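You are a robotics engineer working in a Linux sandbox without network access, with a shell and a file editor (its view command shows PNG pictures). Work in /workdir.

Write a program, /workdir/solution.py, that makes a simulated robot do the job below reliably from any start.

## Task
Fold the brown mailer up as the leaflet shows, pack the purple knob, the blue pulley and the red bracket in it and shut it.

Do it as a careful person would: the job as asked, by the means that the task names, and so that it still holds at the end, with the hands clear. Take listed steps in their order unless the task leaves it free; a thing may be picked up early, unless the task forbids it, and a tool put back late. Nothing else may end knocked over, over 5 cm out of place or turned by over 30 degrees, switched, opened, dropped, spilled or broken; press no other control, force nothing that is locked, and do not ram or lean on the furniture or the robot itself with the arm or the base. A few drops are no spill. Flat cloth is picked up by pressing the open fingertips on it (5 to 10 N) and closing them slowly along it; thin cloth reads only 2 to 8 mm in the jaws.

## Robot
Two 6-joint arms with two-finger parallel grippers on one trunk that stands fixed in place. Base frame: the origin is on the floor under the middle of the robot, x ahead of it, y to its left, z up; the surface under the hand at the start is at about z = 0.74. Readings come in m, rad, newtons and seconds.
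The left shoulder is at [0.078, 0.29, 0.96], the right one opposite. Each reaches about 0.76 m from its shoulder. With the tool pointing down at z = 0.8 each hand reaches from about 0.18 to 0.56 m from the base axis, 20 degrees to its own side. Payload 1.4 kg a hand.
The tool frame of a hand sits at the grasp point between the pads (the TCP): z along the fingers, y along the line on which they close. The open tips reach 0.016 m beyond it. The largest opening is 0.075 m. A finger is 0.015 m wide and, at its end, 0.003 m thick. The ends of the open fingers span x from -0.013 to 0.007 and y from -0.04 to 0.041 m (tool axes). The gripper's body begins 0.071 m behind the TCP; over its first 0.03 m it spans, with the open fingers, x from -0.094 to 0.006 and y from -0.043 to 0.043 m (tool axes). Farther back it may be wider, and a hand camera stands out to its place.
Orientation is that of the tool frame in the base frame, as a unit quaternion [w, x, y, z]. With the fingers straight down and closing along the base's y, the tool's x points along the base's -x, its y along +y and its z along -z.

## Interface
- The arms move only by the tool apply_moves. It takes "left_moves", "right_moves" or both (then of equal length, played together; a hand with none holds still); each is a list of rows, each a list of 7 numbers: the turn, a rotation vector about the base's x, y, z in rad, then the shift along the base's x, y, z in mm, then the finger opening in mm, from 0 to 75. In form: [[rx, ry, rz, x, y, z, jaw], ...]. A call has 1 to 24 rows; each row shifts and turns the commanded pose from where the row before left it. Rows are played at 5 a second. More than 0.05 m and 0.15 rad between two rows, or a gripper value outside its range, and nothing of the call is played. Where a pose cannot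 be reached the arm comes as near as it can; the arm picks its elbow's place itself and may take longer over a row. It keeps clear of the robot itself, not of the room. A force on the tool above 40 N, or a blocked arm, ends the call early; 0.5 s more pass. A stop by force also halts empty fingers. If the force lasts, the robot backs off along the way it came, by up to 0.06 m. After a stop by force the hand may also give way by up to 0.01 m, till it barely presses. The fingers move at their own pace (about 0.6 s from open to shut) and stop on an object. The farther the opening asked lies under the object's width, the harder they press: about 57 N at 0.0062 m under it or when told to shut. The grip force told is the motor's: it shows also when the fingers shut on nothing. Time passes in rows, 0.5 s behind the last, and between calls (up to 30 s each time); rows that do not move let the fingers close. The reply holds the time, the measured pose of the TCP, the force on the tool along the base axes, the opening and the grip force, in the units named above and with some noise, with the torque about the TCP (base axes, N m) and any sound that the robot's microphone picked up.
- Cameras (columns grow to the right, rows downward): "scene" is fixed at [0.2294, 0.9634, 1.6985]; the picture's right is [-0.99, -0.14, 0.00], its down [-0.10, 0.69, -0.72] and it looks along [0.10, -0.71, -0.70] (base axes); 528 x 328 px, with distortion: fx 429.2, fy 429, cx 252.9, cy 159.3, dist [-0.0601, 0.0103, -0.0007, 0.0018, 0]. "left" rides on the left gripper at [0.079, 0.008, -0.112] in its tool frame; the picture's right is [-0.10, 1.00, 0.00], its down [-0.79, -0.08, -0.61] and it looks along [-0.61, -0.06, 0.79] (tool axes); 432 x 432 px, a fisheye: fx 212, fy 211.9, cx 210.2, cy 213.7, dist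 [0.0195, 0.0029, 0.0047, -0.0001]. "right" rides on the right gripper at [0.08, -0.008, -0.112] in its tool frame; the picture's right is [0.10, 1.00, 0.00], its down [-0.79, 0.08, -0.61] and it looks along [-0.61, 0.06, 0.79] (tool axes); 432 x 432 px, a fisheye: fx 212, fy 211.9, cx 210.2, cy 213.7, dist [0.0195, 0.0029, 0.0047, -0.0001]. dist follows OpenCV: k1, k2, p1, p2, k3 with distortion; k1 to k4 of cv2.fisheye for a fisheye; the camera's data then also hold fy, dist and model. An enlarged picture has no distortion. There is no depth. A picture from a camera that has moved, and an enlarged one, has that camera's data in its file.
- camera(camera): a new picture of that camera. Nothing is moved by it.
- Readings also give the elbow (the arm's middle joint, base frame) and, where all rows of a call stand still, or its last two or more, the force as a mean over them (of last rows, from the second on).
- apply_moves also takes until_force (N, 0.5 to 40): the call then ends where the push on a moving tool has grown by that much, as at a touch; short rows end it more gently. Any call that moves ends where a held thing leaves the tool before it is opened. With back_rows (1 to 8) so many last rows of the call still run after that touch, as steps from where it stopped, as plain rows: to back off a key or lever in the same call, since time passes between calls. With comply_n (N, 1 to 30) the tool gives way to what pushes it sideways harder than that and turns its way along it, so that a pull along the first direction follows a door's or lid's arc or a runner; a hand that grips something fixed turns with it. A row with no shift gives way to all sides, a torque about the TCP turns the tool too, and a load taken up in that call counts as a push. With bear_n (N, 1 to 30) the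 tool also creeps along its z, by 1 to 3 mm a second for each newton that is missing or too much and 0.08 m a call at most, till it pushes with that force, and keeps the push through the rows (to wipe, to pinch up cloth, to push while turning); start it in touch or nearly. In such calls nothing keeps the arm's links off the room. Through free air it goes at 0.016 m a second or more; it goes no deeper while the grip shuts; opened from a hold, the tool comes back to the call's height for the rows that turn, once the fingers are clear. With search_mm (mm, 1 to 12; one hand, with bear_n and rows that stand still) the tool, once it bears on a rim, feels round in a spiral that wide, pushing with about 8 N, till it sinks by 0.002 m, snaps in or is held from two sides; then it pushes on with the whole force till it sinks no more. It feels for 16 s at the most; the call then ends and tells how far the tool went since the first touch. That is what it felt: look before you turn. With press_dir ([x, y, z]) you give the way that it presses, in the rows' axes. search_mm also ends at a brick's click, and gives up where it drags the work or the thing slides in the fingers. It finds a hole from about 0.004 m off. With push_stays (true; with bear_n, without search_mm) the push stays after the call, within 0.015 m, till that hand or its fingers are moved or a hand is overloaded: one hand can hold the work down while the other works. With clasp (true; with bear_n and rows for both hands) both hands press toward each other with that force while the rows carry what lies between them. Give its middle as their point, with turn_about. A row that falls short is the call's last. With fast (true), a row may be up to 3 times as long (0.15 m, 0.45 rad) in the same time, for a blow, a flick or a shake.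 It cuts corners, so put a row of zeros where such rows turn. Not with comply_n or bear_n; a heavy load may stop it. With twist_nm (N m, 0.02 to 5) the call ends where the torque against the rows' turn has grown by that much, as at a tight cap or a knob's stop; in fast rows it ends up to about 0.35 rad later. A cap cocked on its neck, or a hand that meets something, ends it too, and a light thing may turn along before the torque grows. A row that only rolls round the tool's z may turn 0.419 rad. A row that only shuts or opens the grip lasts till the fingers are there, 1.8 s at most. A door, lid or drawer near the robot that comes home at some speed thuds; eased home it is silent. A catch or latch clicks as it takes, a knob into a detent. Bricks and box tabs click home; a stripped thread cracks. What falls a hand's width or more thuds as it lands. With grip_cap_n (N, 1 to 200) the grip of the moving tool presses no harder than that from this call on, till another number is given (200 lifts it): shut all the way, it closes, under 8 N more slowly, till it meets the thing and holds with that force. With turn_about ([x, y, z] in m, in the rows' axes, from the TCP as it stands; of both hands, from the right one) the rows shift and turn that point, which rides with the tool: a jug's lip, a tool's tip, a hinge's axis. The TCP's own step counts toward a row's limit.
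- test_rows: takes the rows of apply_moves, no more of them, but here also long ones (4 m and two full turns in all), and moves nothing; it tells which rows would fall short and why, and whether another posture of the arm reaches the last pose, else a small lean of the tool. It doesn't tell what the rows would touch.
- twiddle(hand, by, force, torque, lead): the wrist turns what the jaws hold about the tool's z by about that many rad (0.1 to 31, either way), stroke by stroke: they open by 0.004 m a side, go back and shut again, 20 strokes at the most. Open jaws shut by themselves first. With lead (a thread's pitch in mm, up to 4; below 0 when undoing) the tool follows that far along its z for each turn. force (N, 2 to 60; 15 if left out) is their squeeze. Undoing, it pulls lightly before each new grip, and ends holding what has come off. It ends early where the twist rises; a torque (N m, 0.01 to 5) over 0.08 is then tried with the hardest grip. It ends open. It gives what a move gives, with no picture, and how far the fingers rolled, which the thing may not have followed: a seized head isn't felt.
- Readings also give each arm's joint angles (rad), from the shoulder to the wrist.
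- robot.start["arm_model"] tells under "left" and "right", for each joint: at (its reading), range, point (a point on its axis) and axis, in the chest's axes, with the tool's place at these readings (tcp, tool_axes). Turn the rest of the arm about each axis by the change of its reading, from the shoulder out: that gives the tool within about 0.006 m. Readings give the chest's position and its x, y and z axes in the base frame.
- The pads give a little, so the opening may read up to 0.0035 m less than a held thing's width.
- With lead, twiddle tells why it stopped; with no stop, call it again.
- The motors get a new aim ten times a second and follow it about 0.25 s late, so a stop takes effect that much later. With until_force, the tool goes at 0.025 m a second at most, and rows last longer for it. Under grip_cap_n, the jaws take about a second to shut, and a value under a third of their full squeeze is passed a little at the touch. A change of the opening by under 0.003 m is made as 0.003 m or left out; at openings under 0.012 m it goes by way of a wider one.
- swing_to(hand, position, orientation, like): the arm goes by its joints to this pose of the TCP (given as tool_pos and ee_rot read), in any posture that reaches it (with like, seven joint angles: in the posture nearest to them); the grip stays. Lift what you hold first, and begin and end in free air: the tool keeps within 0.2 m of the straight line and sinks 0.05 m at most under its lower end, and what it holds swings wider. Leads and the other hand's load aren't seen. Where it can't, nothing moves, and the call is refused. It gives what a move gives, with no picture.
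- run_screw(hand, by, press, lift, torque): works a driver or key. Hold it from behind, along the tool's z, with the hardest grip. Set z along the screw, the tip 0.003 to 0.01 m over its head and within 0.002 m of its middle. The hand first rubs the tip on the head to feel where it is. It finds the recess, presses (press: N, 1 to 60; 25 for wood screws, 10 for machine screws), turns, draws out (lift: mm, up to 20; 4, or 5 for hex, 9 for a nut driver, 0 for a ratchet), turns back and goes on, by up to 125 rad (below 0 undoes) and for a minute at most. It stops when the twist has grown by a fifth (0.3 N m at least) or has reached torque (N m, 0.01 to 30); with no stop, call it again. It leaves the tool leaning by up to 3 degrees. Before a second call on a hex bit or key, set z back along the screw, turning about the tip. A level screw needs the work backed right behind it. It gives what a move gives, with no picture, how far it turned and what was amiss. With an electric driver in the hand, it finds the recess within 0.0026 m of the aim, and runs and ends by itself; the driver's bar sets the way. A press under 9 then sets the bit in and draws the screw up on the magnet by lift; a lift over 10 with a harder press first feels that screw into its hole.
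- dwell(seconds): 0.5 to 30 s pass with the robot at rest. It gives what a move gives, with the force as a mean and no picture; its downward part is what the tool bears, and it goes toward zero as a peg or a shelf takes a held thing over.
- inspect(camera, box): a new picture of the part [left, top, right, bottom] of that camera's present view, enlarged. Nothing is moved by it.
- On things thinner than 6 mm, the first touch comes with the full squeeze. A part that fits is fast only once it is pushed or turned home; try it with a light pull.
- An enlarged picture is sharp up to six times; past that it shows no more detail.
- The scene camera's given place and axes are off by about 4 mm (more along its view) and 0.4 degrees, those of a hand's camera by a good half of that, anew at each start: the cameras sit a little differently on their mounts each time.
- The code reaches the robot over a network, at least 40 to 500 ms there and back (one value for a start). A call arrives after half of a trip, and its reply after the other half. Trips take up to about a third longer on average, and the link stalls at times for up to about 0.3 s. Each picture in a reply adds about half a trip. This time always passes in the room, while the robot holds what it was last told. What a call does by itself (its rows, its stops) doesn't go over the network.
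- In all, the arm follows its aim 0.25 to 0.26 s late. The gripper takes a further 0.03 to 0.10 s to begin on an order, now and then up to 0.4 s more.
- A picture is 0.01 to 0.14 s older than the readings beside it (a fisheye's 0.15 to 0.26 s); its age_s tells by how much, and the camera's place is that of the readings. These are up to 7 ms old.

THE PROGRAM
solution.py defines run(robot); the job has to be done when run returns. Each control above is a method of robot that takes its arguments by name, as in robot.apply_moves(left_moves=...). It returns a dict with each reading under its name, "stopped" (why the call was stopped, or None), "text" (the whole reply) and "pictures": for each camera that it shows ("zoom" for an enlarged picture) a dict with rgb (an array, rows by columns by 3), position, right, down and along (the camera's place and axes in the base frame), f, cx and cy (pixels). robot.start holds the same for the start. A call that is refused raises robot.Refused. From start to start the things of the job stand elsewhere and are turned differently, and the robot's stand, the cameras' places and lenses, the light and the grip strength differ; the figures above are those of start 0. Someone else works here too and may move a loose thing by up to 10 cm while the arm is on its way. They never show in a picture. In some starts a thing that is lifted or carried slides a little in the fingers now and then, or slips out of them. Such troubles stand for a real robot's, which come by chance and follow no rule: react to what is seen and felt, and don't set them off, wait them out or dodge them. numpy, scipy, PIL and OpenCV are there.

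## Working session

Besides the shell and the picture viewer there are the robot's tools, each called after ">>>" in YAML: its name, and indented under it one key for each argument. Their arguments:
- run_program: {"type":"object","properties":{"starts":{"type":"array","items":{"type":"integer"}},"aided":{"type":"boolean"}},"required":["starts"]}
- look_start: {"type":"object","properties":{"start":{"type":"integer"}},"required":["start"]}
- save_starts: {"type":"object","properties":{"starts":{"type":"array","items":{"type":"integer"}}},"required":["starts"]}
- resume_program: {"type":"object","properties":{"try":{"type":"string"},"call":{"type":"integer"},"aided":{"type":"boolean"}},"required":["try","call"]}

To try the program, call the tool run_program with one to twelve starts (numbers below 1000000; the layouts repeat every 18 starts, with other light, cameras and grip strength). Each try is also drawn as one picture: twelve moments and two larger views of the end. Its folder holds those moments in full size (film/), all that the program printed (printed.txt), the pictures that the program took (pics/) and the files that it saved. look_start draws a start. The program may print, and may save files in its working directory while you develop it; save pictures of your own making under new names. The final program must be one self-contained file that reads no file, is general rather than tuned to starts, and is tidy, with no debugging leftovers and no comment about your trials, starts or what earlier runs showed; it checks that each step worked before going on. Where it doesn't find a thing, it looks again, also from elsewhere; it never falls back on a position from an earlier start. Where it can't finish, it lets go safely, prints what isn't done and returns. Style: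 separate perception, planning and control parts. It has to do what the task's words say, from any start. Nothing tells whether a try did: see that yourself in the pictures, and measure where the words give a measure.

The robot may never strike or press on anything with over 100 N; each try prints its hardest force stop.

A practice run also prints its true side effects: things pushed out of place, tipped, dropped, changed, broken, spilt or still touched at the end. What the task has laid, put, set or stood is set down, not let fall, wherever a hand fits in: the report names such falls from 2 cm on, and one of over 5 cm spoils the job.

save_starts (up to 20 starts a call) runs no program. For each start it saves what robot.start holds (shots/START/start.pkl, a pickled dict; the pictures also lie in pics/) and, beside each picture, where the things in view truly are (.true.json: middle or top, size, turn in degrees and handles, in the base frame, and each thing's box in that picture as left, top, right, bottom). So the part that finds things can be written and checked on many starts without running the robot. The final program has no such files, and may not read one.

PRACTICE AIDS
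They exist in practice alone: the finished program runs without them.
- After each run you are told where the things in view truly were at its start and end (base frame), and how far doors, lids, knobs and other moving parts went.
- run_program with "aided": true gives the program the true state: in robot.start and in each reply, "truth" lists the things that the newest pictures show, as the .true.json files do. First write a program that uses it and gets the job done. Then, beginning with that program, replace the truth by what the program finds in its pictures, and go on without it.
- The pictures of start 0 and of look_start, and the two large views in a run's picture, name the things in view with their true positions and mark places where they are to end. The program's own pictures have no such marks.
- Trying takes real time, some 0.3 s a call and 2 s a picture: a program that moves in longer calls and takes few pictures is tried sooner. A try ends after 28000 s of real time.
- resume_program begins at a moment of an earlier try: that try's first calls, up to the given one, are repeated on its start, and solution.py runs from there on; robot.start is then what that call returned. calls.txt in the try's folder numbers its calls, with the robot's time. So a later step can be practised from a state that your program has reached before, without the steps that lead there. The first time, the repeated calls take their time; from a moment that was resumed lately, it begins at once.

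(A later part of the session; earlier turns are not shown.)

```bash
cd /workdir; wc -l dev/*.py; cat solution.py
```

```text
    8 dev/armov.py
   22 dev/body.py
   19 dev/cal1.py
   21 dev/cal2.py
  202 dev/ctl.py
    5 dev/dry.py
   85 dev/fast.py
  141 dev/geo.py
   16 dev/grip.py
    7 dev/mont.py
   18 dev/montage.py
  173 dev/mv.py
   21 dev/o_ear.py
   31 dev/o_lid.py
   12 dev/o_lid2.py
   28 dev/opt.py
   18 dev/ov.py
   10 dev/plot.py
   46 dev/pnp.py
   20 dev/rect0.py
   31 dev/st2.py
   73 dev/st3.py
   67 dev/st4.py
   97 dev/st5.py
   83 dev/st6.py
  173 dev/steps.py
   13 dev/topv.py
   25 dev/tri.py
 1465 total
import sys; sys.path.insert(0,'/workdir/dev')
from st6 import *
def run(robot):
    C=Mv.load(robot,55,225); a,b='left','right'; C.keep=('lid','wingL')
    sync2(C); tuck2(C,b)
```

```bash
cd /workdir; cat dev/st6.py
```

```text
from st5 import *
def att2(yaw,lu,lv): return ry(-lu)@rx(-lv)@rz(yaw)@DOWN
def lidlog(C,tag):
    if C.robot: B,a,e=true_state(C); D=inv(C.B)@B; C.log('  >',tag,' '.join(f'{k}={a[k]:.1f}' for k in('back','lid','tuck','wingL','wingR')),np.round(D[:3,3]).tolist(),np.round(np.degrees(vec(D[:3,:3]))).tolist())
def sync2(C):
    if C.robot: B,A,e=true_state(C); C.B=flat(B); C.ang.update({k:A[k] for k in('front','back','lid','tuck')})
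def shifted(C,h,A,d,step=30): return A._replace(T=pose(None,vecm(h,C.B,d))@A.T,push=np.zeros(3),step=step)
def lid_hold(C,h):
    W=dict(back=C.ang['back'],lid=C.ang.get('lid',0)); R=att2(86,0,48); T=pose(R,app(panel_poses(W)['lid'],[119+85,66,1.4])-R@[-1.5,0,TIP])
    k=lambda back,J,F=0,step=20:A_(C,h,T@pose(None,[0,0,-back]),J,(0,0,-F),step)
    C.touch=('lid',)+tuple(side_ang(C,h,wing=0))
    C.move({h:[shifted(C,h,k(75,50),(-70,40,0)),shifted(C,h,k(75,50),(0,25,0)),k(0,50)]},'lidfork')
    C.move({h:[k(0,12),k(0,0),k(0,0),k(0,0,7)]},'lidhold',wait=2); lidlog(C,'held'); C.keep=C.touch
    return k
def tuck(C,h,top=132,wait=30):
    W=dict(back=C.ang['back'],lid=C.ang.get('lid',0)); C.touch=C.keep+('tuck',)
    def k(t,F=0,J=50,gap=0,step=12):
        A=dict(W,tuck=t); return A_(C,h,against('tuck',A,(238.6+35,22),att2(84,np.interp(t,[0,130],[4,6]),np.interp(t,[0,130],[40,26])),J,1,gap),J,F*panel_poses(A)['tuck'][:3,2],step)
    s=k(0,gap=14,step=25)
    C.move({h:[shifted(C,h,s,(-90,90,30)),shifted(C,h,s,(0,90,30)),s]},'t0')
    C.move({h:[k(0),k(20,2.5),k(40,3),k(60,3.5)]},'t60',ang=dict(tuck=60)); lidlog(C,'60')
    C.move({h:[k(80,4),k(98,4.5)]},'t98',ang=dict(tuck=98)); lidlog(C,'98')
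    E=k(top,0,J=30); C.move({h:[k(112,4,J=46),k(124,3,J=36),E]},'tover',ang=dict(tuck=top),wait=2); lidlog(C,'over'); C.dwell(6); lidlog(C,'over')
    C.move({h:[k(112,2,J=44),k(90,1),k(70),shifted(C,h,k(70),(0,60,10))]},'toff',ang=dict(tuck=76)); lidlog(C,'off')
def wing(C,h,J=18):
    W=dict(back=C.ang['back'],lid=C.ang.get('lid',0)); S=lambda **k:side_ang(C,h,**k); C.touch=C.keep+tuple(S(wing=0,lid=0))
    def k(w,F=0,J=60,gap=0,step=12):
        A=dict(W,wingL=w); return A_(C,h,against('wingL',A,(119+68,87+np.interp(w,[90,150],[33,38])),att2(84,np.interp(w,[90,150],[2,9]),np.interp(w,[90,150],[54,56])),J,1,gap),J,F*panel_poses(A)['wingL'][:3,2],step)
    s=k(0,gap=14,step=25); w0=C.ang.get(tuple(S(wing=0))[0],0)
    C.move({h:[shifted(C,h,s,(-10,50,40)),shifted(C,h,s,(0,40,20)),s]},'w0')
    C.move({h:[k(0),k(20,1),k(40,1.5),k(60,2),k(80,2.5),k(100,3),k(120,3,J=50)]},'w120',ang=S(wing=120)); lidlog(C,'120')
    C.move({h:[k(138,2,J=36),k(150,1,J=26),k(160,0,J=J)]},'wover',ang=S(wing=160),wait=2); lidlog(C,'over'); C.dwell(6); lidlog(C,'over')
    C.move({h:[k(140,1,J=34),k(115,1,J=50),k(90),shifted(C,h,k(90),(0,40,15))]},'woff',ang=S(wing=90)); lidlog(C,'off')
def grab_front(C,h):
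    f=Front(C,h,30,22); C.touch=C.touch+('front',); a=C.ang['front']
    C.move({h:[shifted(C,h,f(a,jaw=40,back=60),(0,130,40)),f(a,jaw=40,back=60,step=30),f(a,jaw=40)]},'ffork'); C.move({h:[f(a,jaw=12),f(a),f(a),f(a,push=(0,0,-10))]},'fgrab',wait=2); C.keep=('front',)
    return f
def backstop(C,h,v=10):
    R=rz(-14)@att2(0,0,54); C.touch=('back','lid','tuck')
    k=lambda gap,step=20:A_(C,h,against('back',dict(back=C.ang['back']),(61.5+30,v),R,gap=gap),0,step=step)
    C.move({h:[shifted(C,h,k(20),(-20,150,70)),shifted(C,h,k(20),(0,130,50)),shifted(C,h,k(20),(0,100,10)),k(20),k(1,8)]},'stop')
def close(C,h,v=-10,top=116):
    b=C.ang['back']; t0=C.ang['tuck']; C.touch=('back','lid','tuck')
    def k(L,t,lu,J=50,F=0,gap=0,step=10):
        A=dict(back=b,lid=L,tuck=t); return A_(C,h,against('tuck',A,(238.6+28,v),att2(-90,lu,24),J,-1,gap),J,F*panel_poses(A)['tuck'][:3,2],step)
    def p(L,F=0,up=0,step=8):
        A=dict(back=b,lid=L); R=att2(-90,0,24); return A_(C,h,against('lid',A,(119+76,v),R,68,1,up),68,(0,0,-F),step)
    def go(aims,tag,**ang): C.move({h:aims},tag,ang=ang); lidlog(C,tag)
    s=k(0,t0,8,gap=20,step=30)
    go([shifted(C,h,s,(-130,30,-40)),shifted(C,h,s,(-90,10,10)),s],'c0')
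    go([k(0,t0,8),k(12,t0,5,F=1),k(25,t0+3,2,F=2),k(38,t0+6,0,F=3)],'c38',lid=38)
    go([k(48,t0+10,0,F=3),k(52,100,0,F=4),k(53,top,0,J=46,F=6)],'c53',lid=53,tuck=top)
    go([k(62,top,10,J=47,F=6),k(71,top-2,20,J=47,F=6)],'c71',lid=71)
    go([p(72,3)],'rel',tuck=98)
    go([p(80,5),p(90,6),p(91,14),p(91,14),p(91,14)],'shut',lid=91,tuck=88); C.dwell(5); lidlog(C,'held')
    go([p(91),p(91,up=40)],'up'); C.dwell(5); lidlog(C,'free')
def exerted(C,h):
    a=C.arm[h]; qc=a.kin.ik(a.cmd,a.q)[0]; F,pt,ax=a.kin.chain(a.q); J=np.cross(ax,app(F,[0,0,TIP])-pt)/1000; w=1/(STIFF*a.lag)
    return np.linalg.lstsq(J*w[:,None],STIFF*(qc-a.q-a.lag*a.dir)*w,rcond=None)[0]
def give(C,h):
    a=C.arm[h]; F,pt,ax=a.kin.chain(a.q); J=np.cross(ax,app(F,[0,0,TIP])-pt); return (J.T/STIFF)@J/1000
def trimmed(C,h,stages,log=None,limit=18,gain=0.7):
    trim=np.zeros(3)
    for tag,aims,ang in stages:
        aims=[A._replace(push=(A.push+trim)*min(1,limit/max(np.linalg.norm(A.push+trim),1e-9))) for A in aims]
        C.move({h:aims},tag,ang=ang)
        if C.robot:
            trim=trim-gain*np.linalg.solve(give(C,h)+1.0*np.eye(3),C.err(h))
            if log: log(trim)
def where(C,h,panel,finger):
    def log(trim):
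        B,a,e=true_state(C); Pn=B@panel_poses(a)[panel]; p=app(inv(Pn)@C.arm[h].true(),[0,SIDE[h]*finger*500*C.r[h+'_grip_width'],TIP]); f=Pn[:3,:3].T@exerted(C,h)
        C.log(f'    tuck {a["tuck"]:.0f} lid {a["lid"]+a["back"]:.0f} d {p[0]-238.6:.0f} z {p[2]:.0f} f',np.round(f,1),'trim',np.round(trim,1),C.r[h+'_grip_force'])
    return log
def tuck2(C,h,top=132):
    W=dict(back=C.ang['back'],lid=C.ang.get('lid',0)); C.touch=C.keep+('tuck',)
    def k(t,w=1,J=50,gap=0,step=12):
        A=dict(W,tuck=t); F=w*0.0078*(0.42*t+11)/0.038
        return A_(C,h,against('tuck',A,(238.6+39,18),att2(np.interp(t,[0,90],[80,74]),np.interp(t,[0,20,50,130],[-10,-8,0,0]),np.interp(t,[0,40,90,130],[40,34,20,18])),J,1,gap),J,F*panel_poses(A)['tuck'][:3,2],step)
    s=k(0,0,gap=14,step=25); C.move({h:[s,k(0,0)]},'t0')
    trimmed(C,h,[(f't{t}',[k(t-8,J=J),k(t,J=J)],dict(tuck=t)) for t,J in((16,50),(32,50),(48,50),(64,50),(80,50),(96,50),(110,46),(122,40),(top,33))],where(C,h,'tuck',1))
    C.dwell(6); lidlog(C,'over')
    C.move({h:[k(118,.6,J=42),k(100,.3),k(85,.1),k(70,0),shifted(C,h,k(70),(0,60,10))]},'toff',ang=dict(tuck=76)); lidlog(C,'off')
```

```bash
cd /workdir; cat dev/mv.py dev/geo.py
```

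```text
from geo import *
from pnp import *
from body import *
from ctl import Arm, lerp, nsteps, DOWN, HANDS, SIDE, TIP, poly_dist
from scipy.spatial import cKDTree
import pickle,time,os
from collections import namedtuple
OTHER={'left':'right','right':'left'}
STIFF=np.array([80,80,80,10,10,10.])
Aim=namedtuple('Aim','T jaw push step')
def attitude(yaw,lean=(0,0)):
    return rotv(np.radians([-lean[1],lean[0],0]))@rz(yaw)@DOWN
def low_corner(R,jaw):
    return min((R@[x,y,TIP])[2] for x in(-7,4) for y in(-jaw/2-2.5,jaw/2+2.5))
def aim(B,s,p,yaw=0,lean=(0,0),jaw=0,finger=0,push=(0,0,0),step=30):
    """p: fingertip in the box frame as the left hand sees it (s=-1 mirrors); z is that of the tip's lowest corner"""
    m=np.array([1,s,1]); R=attitude(s*yaw,(lean[0],s*lean[1])); f=s*finger
    at=np.array([-1.5,f*jaw/2,TIP]); ys=(at[1],at[1]+2.5*f) if f else (-jaw/2-2.5,jaw/2+2.5)
    t=np.array(p,float)*m-R@at; t[2]=p[2]-min((R@[x,y,TIP])[2] for x in(-7,4) for y in ys)
    return Aim(B@pose(R,t),jaw,B[:3,:3]@(np.array(push,float)*m),step)
class Mv:
    def __init__(s,robot):
        s.robot=robot; s.start=s.r=robot.start; s.arm={h:Arm(robot.start,h) for h in HANDS}; s.calls=0; s.truth={}; s.seen(robot.start); s.npic=0; s.pic=robot.start['pictures']['left']; s.fix()
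    def fix(s):
        for a in s.arm.values():
            if not hasattr(a,'push'): a.push=np.zeros(3)
        if not hasattr(s,'ang'): s.ang={}
        if not hasattr(s,'fresh'): s.fresh=[]
    def __getstate__(s):
        d={k:v for k,v in s.__dict__.items() if k not in('robot','start','trace','f')}; d['r']={k:v for k,v in s.r.items() if k!='pictures'}; return d
    def auto(s):
        if s.robot: os.makedirs('ck',exist_ok=True); pickle.dump(s,open(f'ck/{s.calls}.pkl','wb'))
    @staticmethod
    def load(robot,run,call=None):
        import glob
        d=glob.glob(f'/workdir/runs/{run:03d}_*')[0]
        o=pickle.load(open(f'{d}/ck/{call}.pkl' if call else f'{d}/ck_cal.pkl','rb')); s=Mv.__new__(Mv); s.__dict__.update(o.__dict__); s.robot=robot or None; s.fix(); return s
    def log(s,*a):
        if s.robot:
            with open('log.txt','a') as f: print(f"[{s.calls} t{s.r.get('t',0):.0f}]",*a,file=f)
    def seen(s,r):
        if 'truth' in r: s.fresh=[]
        for t in r.get('truth',[]): s.truth[t['name']]=t; s.fresh.append(t['name'])
    def angles(s):
        A={k:round(s.truth['brown mailer '+v]['now']) for k,v in TRUE.items() if 'brown mailer '+v in s.fresh}
        if 'brown mailer' in s.fresh:
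            I=inv(truth_box([s.truth['brown mailer']]))
            for k,kids,sg in (('back',('lid','bearL','bearR'),1),('front',('fearL','fearR'),-1)):
                for c in kids:
                    if k not in A and c in A: p=app(I,1000*np.array(s.truth['brown mailer '+TRUE[c]]['pivot'])); A[k]=round(np.degrees(np.arctan2(p[2]-1.4,sg*p[0]-61.5)))
        return A
    def call(s,name,**kw):
        if s.robot is None:
            s.calls+=1
            for a in s.arm.values(): a.q=a.qg.copy()
            return dict(s.r,pictures={c:s.pic for c in ('left','right','scene','zoom')},stopped=None)
        r=getattr(s.robot,name)(**kw); s.calls+=1; s.seen(r)
        if 't' in r:
            s.r=r
            for h,a in s.arm.items(): a.q=a.kin.ik(tool_read(r,h),np.array(r[h+'_joint angles'])[a.kin.idx])[0]
            extra={k:v for k,v in r.items() if k not in('stopped','text','t','truth','pictures','chest position','chest axes') and not k.startswith(('left_','right_')) and 'joints allow' not in k and 'so far' not in k}
            if r['stopped'] or extra: s.log('!!',r['stopped'] or '',extra)
            if r['stopped'] and 'now the measured' in r['stopped']:
                for h,a in s.arm.items():
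                    if True: a.cmd=tool_read(r,h); a.qg=a.q.copy(); a.goal=a.true(); a.push=np.zeros(3)
        s.auto()
        return r
    def rows(s,h,aims):
        a=s.arm[h]; A=Aim(a.goal,a.jaw,a.push,0); out=[]
        for b in aims:
            n=max(nsteps(A.T,b.T,b.step,0.11),int(np.ceil(np.linalg.norm(b.push-A.push)/6)),int(np.ceil(abs(b.jaw-A.jaw)/25)))
            for t in np.arange(1,n+1)/n: out.append((lerp(A.T,b.T,t),A.jaw+(b.jaw-A.jaw)*t,A.push+(b.push-A.push)*t))
            A=b
        return out
    def move(s,aims,tag='',wait=0,ang={},**opt):
        paths={h:s.rows(h,v) for h,v in aims.items()}
        n=max(len(p) for p in paths.values())+wait; rows={}; Q={}
        for h,p in paths.items():
            a=s.arm[h]; p=p+[p[-1]]*(n-len(p)); rows[h]=[]; ref=a.qg.copy(); q=a.qg; worst=(1,None); Q[h]=[]
            for T,jaw,push in p:
                q,e=a.solve(T,q); Q[h].append((q,jaw))
                if e[0]>3: raise RuntimeError(f'IK short {h} {e} {np.degrees(q)} {T[:3,3]}')
                if e[1]>worst[0]: worst=(round(e[1]),np.round(np.degrees(q)))
                d=q-ref; mv=np.abs(d)>np.radians(0.12); a.dir=np.where(mv,np.sign(d),a.dir*0.8); ref=np.where(mv,q,ref)
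                F,pt,ax=a.kin.chain(q); bias=np.cross(ax,app(F,[0,0,TIP])-pt)@push/1000/STIFF
                C=a.kin.fk(np.clip(q+a.lag*a.dir+bias,*a.kin.rng.T))
                turn=vec(C[:3,:3]@a.cmd[:3,:3].T); sh=C[:3,3]-a.cmd[:3,3]
                k=min(1,0.148/max(np.linalg.norm(turn),1e-9),49.5/max(np.linalg.norm(sh),1e-9)); turn*=k; sh*=k
                a.cmd=pose(rotv(turn)@a.cmd[:3,:3],a.cmd[:3,3]+sh)
                rows[h].append([*map(float,turn),*map(float,sh),float(jaw)])
            a.goal,a.jaw,a.push=p[-1]; a.qg=q
            if worst[0]>1: s.log('IK lean',h,worst) if s.robot else print('   IK lean',h,worst)
        if s.robot is None: s.clear(tag,Q,n,ang)
        s.ang={**s.ang,**ang}
        for k in range(0,n,24):
            if s.robot and any(np.any(a.push) for a in s.arm.values()):
                t=s.call('test_rows',**{h+'_moves':v[k:k+24] for h,v in rows.items()})['text']
                if 'fall short' in t: s.log('TEST',tag,t); raise RuntimeError(t)
            r=s.call('apply_moves',**{h+'_moves':v[k:k+24] for h,v in rows.items()},**opt)
            if 'out of reach' in r['text']: raise RuntimeError('out of reach')
            if r['stopped']: break
        if tag and s.robot: s.status(tag,*aims)
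        return r
    def cloud(s,h,q,jaw):
        a=s.arm[h]; H=hand_points(jaw); A=app(a.base,arm_points(a.kin,q+a.off(q)))
        return np.concatenate([app(a.true(q),H),A]),np.r_[H[:,2],np.full(len(A),-300)]
    def clear(s,tag,Q,n,ang):
        from fast import Hand,report,brief
        m={}; old=dict(s.ang)
        for i in sorted(set(range(0,n,2))|{n-1}):
            A={**old,**{k:old.get(k,0)+(v-old.get(k,0))*(i+1)/n for k,v in ang.items()}}
            HS=[Hand(h,s.arm[h].true(q),jaw) for h in HANDS for q,jaw in [Q[h][i] if h in Q else (s.arm[h].qg,s.arm[h].jaw)]]
            B=s.B@pose(None,[0,0,A.get('lift',0)])@about([61.5,0,THICK/2],[0,1,0],np.radians(A.get('tilt',0)))@about([-61.5,0,THICK/2],[0,-1,0],np.radians(A.get('pitch',0))); A['front']=A.get('front',0)
            rep=report(B,A,HS,touch=getattr(s,'touch',()))
            for h in Q:
                P=Hand(h,s.arm[h].kin.fk(Q[h][i][0]),Q[h][i][1]).points(); rep[h[0]+'.platR']=np.hypot(np.maximum(P[:,0]-160,0),np.maximum(P[:,2]-850,0)).min()-10
            for k,v in rep.items():
                if v<m.get(k,(1e9,))[0] and not(k[1]=='.' and {'l':'left','r':'right'}[k[0]] not in Q and '/' not in k): m[k]=(v,i)
        if tag in os.environ.get('V','').split(',') and tag:
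            s.ang=A; s.render(tag,{H.h:H.points() for H in HS})
        best={}
        for k,(v,i) in sorted(m.items(),key=lambda t:t[1][0]):
            g=k[:2]+k.split('/')[-1] if '/' in k else k[:2] if k[:2]=='hh' else k
            if v<(16 if k[:2]=='hh' else 6 if 'joint' in k else 10): best.setdefault(g,f'{k}:{v:.0f}@{i}')
        if best or os.environ.get('Q'): print(f'{tag or "-"} n{n}',*best.values(),*[np.round(np.degrees(Q[h][-1][0])).astype(int).tolist() for h in Q if os.environ.get('Q')])
    def dwell(s,t,tag=''):
        s.call('dwell',seconds=t)
        if tag and s.robot: s.status(tag)
    def err(s,h):
        a=s.arm[h]; return app(a.true(),[0,0,TIP])-app(a.goal,[0,0,TIP])
    def level(s,h,z=0):
        """the lowest fingertip corner rests at height z over the table"""
        if s.robot is None: return
        a=s.arm[h]; T=a.true(); d=T[2,3]+low_corner(T[:3,:3],a.jaw)-TABLE-z
        a.x=a.x.copy(); a.x[8]-=d; a.apply(a.x); a.goal=a.true(a.qg); s.log('level',h,round(d,1)); s.auto()
    def status(s,tag,*hs):
        f=lambda v:','.join(f'{x:.0f}' for x in v); R=s.B[:3,:3].T
        o=' '.join(f"{h[0]}:e({f(R@s.err(h))}) F({f(R@s.r[h+'_wrist_force'])})"+(f" r({f(R@np.degrees(vec(s.arm[h].true()[:3,:3]@s.arm[h].goal[:3,:3].T)))})" if np.degrees(np.linalg.norm(vec(s.arm[h].true()[:3,:3]@s.arm[h].goal[:3,:3].T)))>2 else '')+(f" w{1000*s.r[h+'_grip_width']:.1f}" if abs(1000*s.r[h+'_grip_width']-s.arm[h].jaw)>1.5 else '') for h in hs)
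        t=s.truth['brown mailer']; b=inv(s.B)@truth_box([t]); A=s.angles(); old=s.__dict__.setdefault('shown',{})
        ch={k:v for k,v in A.items() if abs(v-old.get(k,0))>1}; old.update(ch)
        s.log(tag,o,' '.join(f'{k}={v}' for k,v in ch.items()),f"box({f(b[:2,3])},{np.degrees(vec(b[:3,:3])[2]):.0f})",f"tilt{t['tilt']}" if t['tilt'] else '')
    def locate(s):
        if s.robot: s.B=truth_box([s.truth['brown mailer']]); s.auto()
    def look(s,h): return Cam(s.call('camera',camera=h)['pictures'][h])
    def snap(s,name,at=(0,0,30),half=55):
        if s.robot is None: return
        x,y=s.scene.proj(app(s.B,at)); x=np.clip(x,half*1.5,528-half*1.5); y=np.clip(y,half,328-half)
        p=s.call('inspect',camera='scene',box=[int(x-half*1.5),int(y-half),int(x+half*1.5),int(y+half)])['pictures']['zoom']
        s.npic+=1; im=p['rgb'][:,:,::-1].copy(); cv2.putText(im,f'{s.calls} {name}',(4,16),0,0.55,(0,255,255),1,cv2.LINE_AA); cv2.imwrite(f's_{s.npic:03d}_{name}.png',im)
    def peek(s,name,h,at=None,half=45):
        """enlarged hand picture round a box-frame point (default: that hand's tip)"""
        if s.robot is None: return
        a=s.arm[h]; P=app(a.true(),[0,0,TIP]) if at is None else app(s.B,at); cam=Cam(s.pic)
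        x,y=np.clip(cam.proj(P,a.true()@a.mount),[half*1.5,half],[432-half*1.5,432-half])
        p=s.call('inspect',camera=h,box=[int(x-half*1.5),int(y-half),int(x+half*1.5),int(y+half)])['pictures']['zoom']
        s.npic+=1; im=p['rgb'][:,:,::-1].copy(); im=(255*(im/255)**0.7).astype(np.uint8); cv2.putText(im,f'{s.calls} {name}',(4,16),0,0.55,(0,255,255),1,cv2.LINE_AA); cv2.imwrite(f's_{s.npic:03d}_{name}.png',im)
    def shot(s,name,h):
        if s.robot is None: return
        p=s.call('camera',camera=h)['pictures'][h]; s.npic+=1; im=(255*(p['rgb'][::-1,::-1,::-1]/255)**0.8).astype(np.uint8).copy()
        cv2.putText(im,f'{s.calls} {name} {h}',(4,16),0,0.55,(0,255,255),1,cv2.LINE_AA); cv2.imwrite(f's_{s.npic:03d}_{name}.png',im)
        a=s.arm[h]; pickle.dump(dict(pic=p,cam=a.true()@a.mount,B=s.B,truth=dict(s.truth),fresh=s.fresh,hands={k:(b.true(),b.jaw) for k,b in s.arm.items()},h=h),open(f'v_{s.npic:03d}_{name}.pkl','wb'))
    def render(s,tag,cl,views=((180,5),(270,5),(180,89)),size=400):
        PT=panel_poses({**s.ang,**getattr(s,'show',{})}); ims=[]
        for az,el in views:
            V=np.array([[0,1,0],[0,0,-1],[-1,0,0]])@ry(el)@rz(-az); im=np.full((size,size,3),255,np.uint8); sc=size/640
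            pr=lambda P:(P-[0,0,130 if el<45 else 0])@V.T*sc+[size/2,size/2,0]
            Qs=[pr(app(PT[k],np.c_[v[3],np.full(len(v[3]),THICK/2)])) for k,v in PANELS.items()]
            for Q in Qs: cv2.fillPoly(im,[np.int32(Q[:,:2])],(170,205,230))
            for Q in Qs: cv2.polylines(im,[np.int32(Q[:,:2])],True,(30,60,110),1)
            for h,P in cl.items():
                for p in pr(app(inv(s.B),P)): cv2.circle(im,(int(p[0]),int(p[1])),0,(0,0,200) if h=='left' else (200,0,0),1)
            cv2.putText(im,tag,(4,16),0,0.5,(0,0,0),1); ims.append(im)
        s.pics=getattr(s,'pics',[])+[np.hstack(ims)]; cv2.imwrite('/workdir/view/a.png',np.vstack(s.pics))
import numpy as np, cv2
from scipy.spatial.transform import Rotation as Rot
np.set_printoptions(precision=3,suppress=True,linewidth=200)
TABLE=740.0
THICK=2.8
def rotv(v): return Rot.from_rotvec(np.asarray(v,float)).as_matrix()
def vec(R): return Rot.from_matrix(R).as_rotvec()
def rx(d): return rotv([np.radians(d),0,0])
def ry(d): return rotv([0,np.radians(d),0])
def rz(d): return rotv([0,0,np.radians(d)])
def pose(R=None,p=(0,0,0)):
    T=np.eye(4)
    if R is not None: T[:3,:3]=R
    T[:3,3]=p
    return T
def inv(T): return pose(T[:3,:3].T,-T[:3,:3].T@T[:3,3])
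def app(T,P): return np.asarray(P,float)@T[:3,:3].T+T[:3,3]
def unit(v):
    v=np.asarray(v,float); return v/np.linalg.norm(v,axis=-1,keepdims=True)
def about(p,axis,ang):
    R=rotv(np.asarray(axis,float)*ang); p=np.asarray(p,float); return pose(R,p-R@p)
def quat(q): return Rot.from_quat([q[1],q[2],q[3],q[0]]).as_matrix()
def tool_read(r,h): return pose(quat(r[h+'_ee_rot']),1000*np.array(r[h+'_tool_pos']))

class Cam:
    def __init__(s,p):
        s.rgb=p['rgb']; s.f=np.array([p['f'],p.get('fy',p['f'])]); s.c=np.array([p['cx'],p['cy']])
        s.model=p.get('model','pin'); s.dist=np.array(p.get('dist',[0]*5),float)
        R=np.stack([p['right'],p['down'],p['along']],1); u,_,v=np.linalg.svd(R)
        s.T=pose(u@v,1000*np.array(p['position']))
    def proj_cam(s,X):
        X=np.asarray(X,float); k=s.dist
        if s.model=='fisheye':
            r=np.maximum(np.hypot(X[...,0],X[...,1]),1e-9); t=np.arctan2(r,X[...,2]); t2=t*t
            d=t*(1+t2*(k[0]+t2*(k[1]+t2*(k[2]+t2*k[3]))))
            xy=X[...,:2]*(d/r)[...,None]
        else:
            xy=X[...,:2]/np.maximum(X[...,2:],1e-6)
            if s.model=='radial':
                x,y=xy[...,0],xy[...,1]; r2=x*x+y*y; g=1+r2*(k[0]+r2*(k[1]+r2*k[4]))
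                xy=np.stack([x*g+2*k[2]*x*y+k[3]*(r2+2*x*x),y*g+k[2]*(r2+2*y*y)+2*k[3]*x*y],-1)
        return xy*s.f+s.c
    def proj(s,P,T=None): return s.proj_cam(app(inv(s.T if T is None else T),P))
    def rays(s,px):
        xy=(np.asarray(px,float)-s.c)/s.f; k=s.dist
        if s.model=='fisheye':
            d=np.maximum(np.linalg.norm(xy,axis=-1),1e-9); t=d.copy()
            for _ in range(8):
                t2=t*t; t=d/(1+t2*(k[0]+t2*(k[1]+t2*(k[2]+t2*k[3]))))
            return np.concatenate([xy*(np.sin(t)/d)[...,None],np.cos(t)[...,None]],-1)
        g=xy.copy()
        for _ in range(6):
            X=np.concatenate([g,np.ones(g.shape[:-1]+(1,))],-1)
            g=g+xy-(s.proj_cam(X)-s.c)/s.f
        return unit(np.concatenate([g,np.ones(g.shape[:-1]+(1,))],-1))
    def on_plane(s,px,z,T=None):
        T=s.T if T is None else T
        d=s.rays(px)@T[:3,:3].T
        return T[:3,3]+d*((z-T[2,3])/d[...,2])[...,None]

# panels: name -> (parent, hinge point, hinge axis, outline)
def _panels():
    P={}
    notch=[(-120+10.5*np.sin(a),10.5*np.cos(a)) for a in np.linspace(0,np.pi,7)]
    P['floor']=(None,None,None,[(-61.5,-98.2),(61.5,-98.2),(61.5,98.2),(-61.5,98.2)])
    P['front']=('floor',(-61.5,0),(0,1),[(-61.5,-95.3),(-61.5,95.3),(-120,95.3)]+notch+[(-120,-95.3)])
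    P['back']=('floor',(61.5,0),(0,-1),[(61.5,-95.3),(119.2,-95.3),(119.2,95.3),(61.5,95.3)])
    P['lid']=('back',(119,0),(0,-1),[(119.2,-87.3),(238.6,-87.3),(238.6,87.3),(119.2,87.3)])
    arc=[(269+22*np.sin(a),-60.7-22*np.cos(a)) for a in np.linspace(0,np.pi/2,5)]
    P['tuck']=('lid',(238.6,0),(0,-1),[(238.6,-82.7)]+arc+[(u,-v) for u,v in arc[::-1]]+[(238.6,82.7)])
    for n,s in (('L',1),('R',-1)):
        m=lambda pts:[(u,s*v) for u,v in (pts if s>0 else pts[::-1])]
        ear=[(64.8,95),(117.3,95),(115.3,127.8),(101.7,152.5),(68.7,152.5),(64.8,148.5)]
        P['bear'+n]=('back',(0,s*95),(s,0),m(ear))
        P['fear'+n]=('front',(0,s*95),(s,0),m([(-u-0.3,v) for u,v in ear[::-1]]))
        P['outer'+n]=('floor',(0,s*98.3),(s,0),m([(-61.5,98.2),(61.5,98.2),(63,103.5),(63,156.4),(-63,156.4),(-63,103.5)]))
        P['top'+n]=('outer'+n,(0,s*156.4),(s,0),m([(-58.7,156.4),(58.7,156.4),(58.7,163),(-58.7,163)]))
        P['inner'+n]=('top'+n,(0,s*163),(s,0),m([(-58.7,163),(58.7,163),(56,219),(44,219),(42,222.3),(22.7,222.3),(21,219),(-21,219),(-22.7,222.3),(-42,222.3),(-44,219),(-56,219)]))
        P['wing'+n]=('lid',(0,s*87),(s,0),m([(122,87.3),(231.7,87.3),(215,136),(172.7,136),(157.7,128.5),(144.3,120),(134.3,112),(127.7,103.5),(123.7,95)]))
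    return {k:(a,b,c,np.array(d,float)) for k,(a,b,c,d) in P.items()}
PANELS=_panels()
TRUE={'front':'front wall','back':'back wall','lid':'lid','tuck':'tuck flap'}
for n,w in (('L','left'),('R','right')):
    TRUE.update({'bear'+n:w+' back ear','fear'+n:w+' front ear','outer'+n:w+' outer wall','top'+n:w+' wall top','inner'+n:w+' inner wall','wing'+n:w+' lid wing'})
def panel_poses(ang):
    """box frame: origin on the table under the floor's middle; panels lie z=0..THICK"""
    T={}
    for k,(par,p,ax,_) in PANELS.items():
        T[k]=np.eye(4) if par is None else T[par]@about([p[0],p[1],THICK/2],[ax[0],ax[1],0],np.radians(ang.get(k,0)))
    return T
def truth_box(things):
    for t in things:
        if t['name']=='brown mailer':
            yaw=(t['yaw']+90+90)%180-90
            return pose(rz(yaw),[1000*t['centre'][0],1000*t['centre'][1],TABLE])
def outline_samples(step=6):
    pts=[];nrm=[]
    polys=[p[3].astype('f4') for p in PANELS.values()]
    for k,(_,_,_,poly) in PANELS.items():
        for a,b in zip(poly,np.roll(poly,-1,0)):
            L=np.linalg.norm(b-a)
            if L<8: continue
            d=(b-a)/L; n=np.array([d[1],-d[0]]); m=max(1,int((L-4)/step))
            for t in (np.arange(m)+.5)/m:
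                p=a+d*(2+t*(L-4))
                if all(cv2.pointPolygonTest(q,tuple(map(float,p+n*o)),False)<0 for q in polys for o in (2,5,9)):
                    pts.append([*p,THICK]);nrm.append([*n,0])
    return np.array(pts),np.array(nrm)

class Kin:
    def __init__(s,model,chest=(0,0,960)):
        idx=[0,1,3,4,5,6]; s.idx=idx
        s.q0=np.array(model['at'])[idx]; s.rng=np.array(model['range'])[idx]
        s.pt=1000*np.array(model['point'])[idx]+chest; s.ax=unit(np.array(model['axis'])[idx])
        R=np.array(model['tool_axes']).T; u,_,v=np.linalg.svd(R)
        s.T0=pose(u@v,1000*np.array(model['tcp'])+chest)
    def chain(s,q):
        T=np.eye(4); pts=[];axs=[]
        for i in range(6):
            pts.append(app(T,s.pt[i])); axs.append(T[:3,:3]@s.ax[i])
            T=T@about(s.pt[i],s.ax[i],q[i]-s.q0[i])
        return T@s.T0,np.array(pts),np.array(axs)
    def fk(s,q): return s.chain(q)[0]
    def jac(s,q):
        T,p,a=s.chain(q)
        return T,np.concatenate([np.cross(a,T[:3,3]-p),a],1).T
    def ik(s,T,q=None,it=40,rng=None,at=(0,0,16.)):
        """nearest joints; at a limit the point `at` is kept and the turn gives way. Returns q, mm short, degrees short"""
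        q=(s.q0 if q is None else np.array(q)).copy(); rng=s.rng if rng is None else rng; q=np.clip(q,*rng.T)
        W=np.array([1,1,1,25,25,25.]); goal=app(T,at)
        for _ in range(it):
            F,p,a=s.chain(q); tip=app(F,at); J=np.concatenate([np.cross(a,tip-p),a],1).T*W[:,None]
            e=np.r_[goal-tip,vec(T[:3,:3]@F[:3,:3].T)]*W; free=np.ones(6,bool)
            for _ in range(3):
                dq=np.zeros(6); A=J[:,free]; dq[free]=np.linalg.solve(A.T@A+2*np.eye(free.sum()),A.T@e)
                hit=((q<=rng[:,0]+1e-9)&(dq<0))|((q>=rng[:,1]-1e-9)&(dq>0))
                if not hit.any(): break
                free&=~hit
            if np.abs(dq).max()<2e-5: break
            q=np.clip(q+dq*min(1,0.25/np.abs(dq).max()),*rng.T)
        return q,(np.linalg.norm(e[:3]),np.degrees(np.linalg.norm(e[3:])/25))
```

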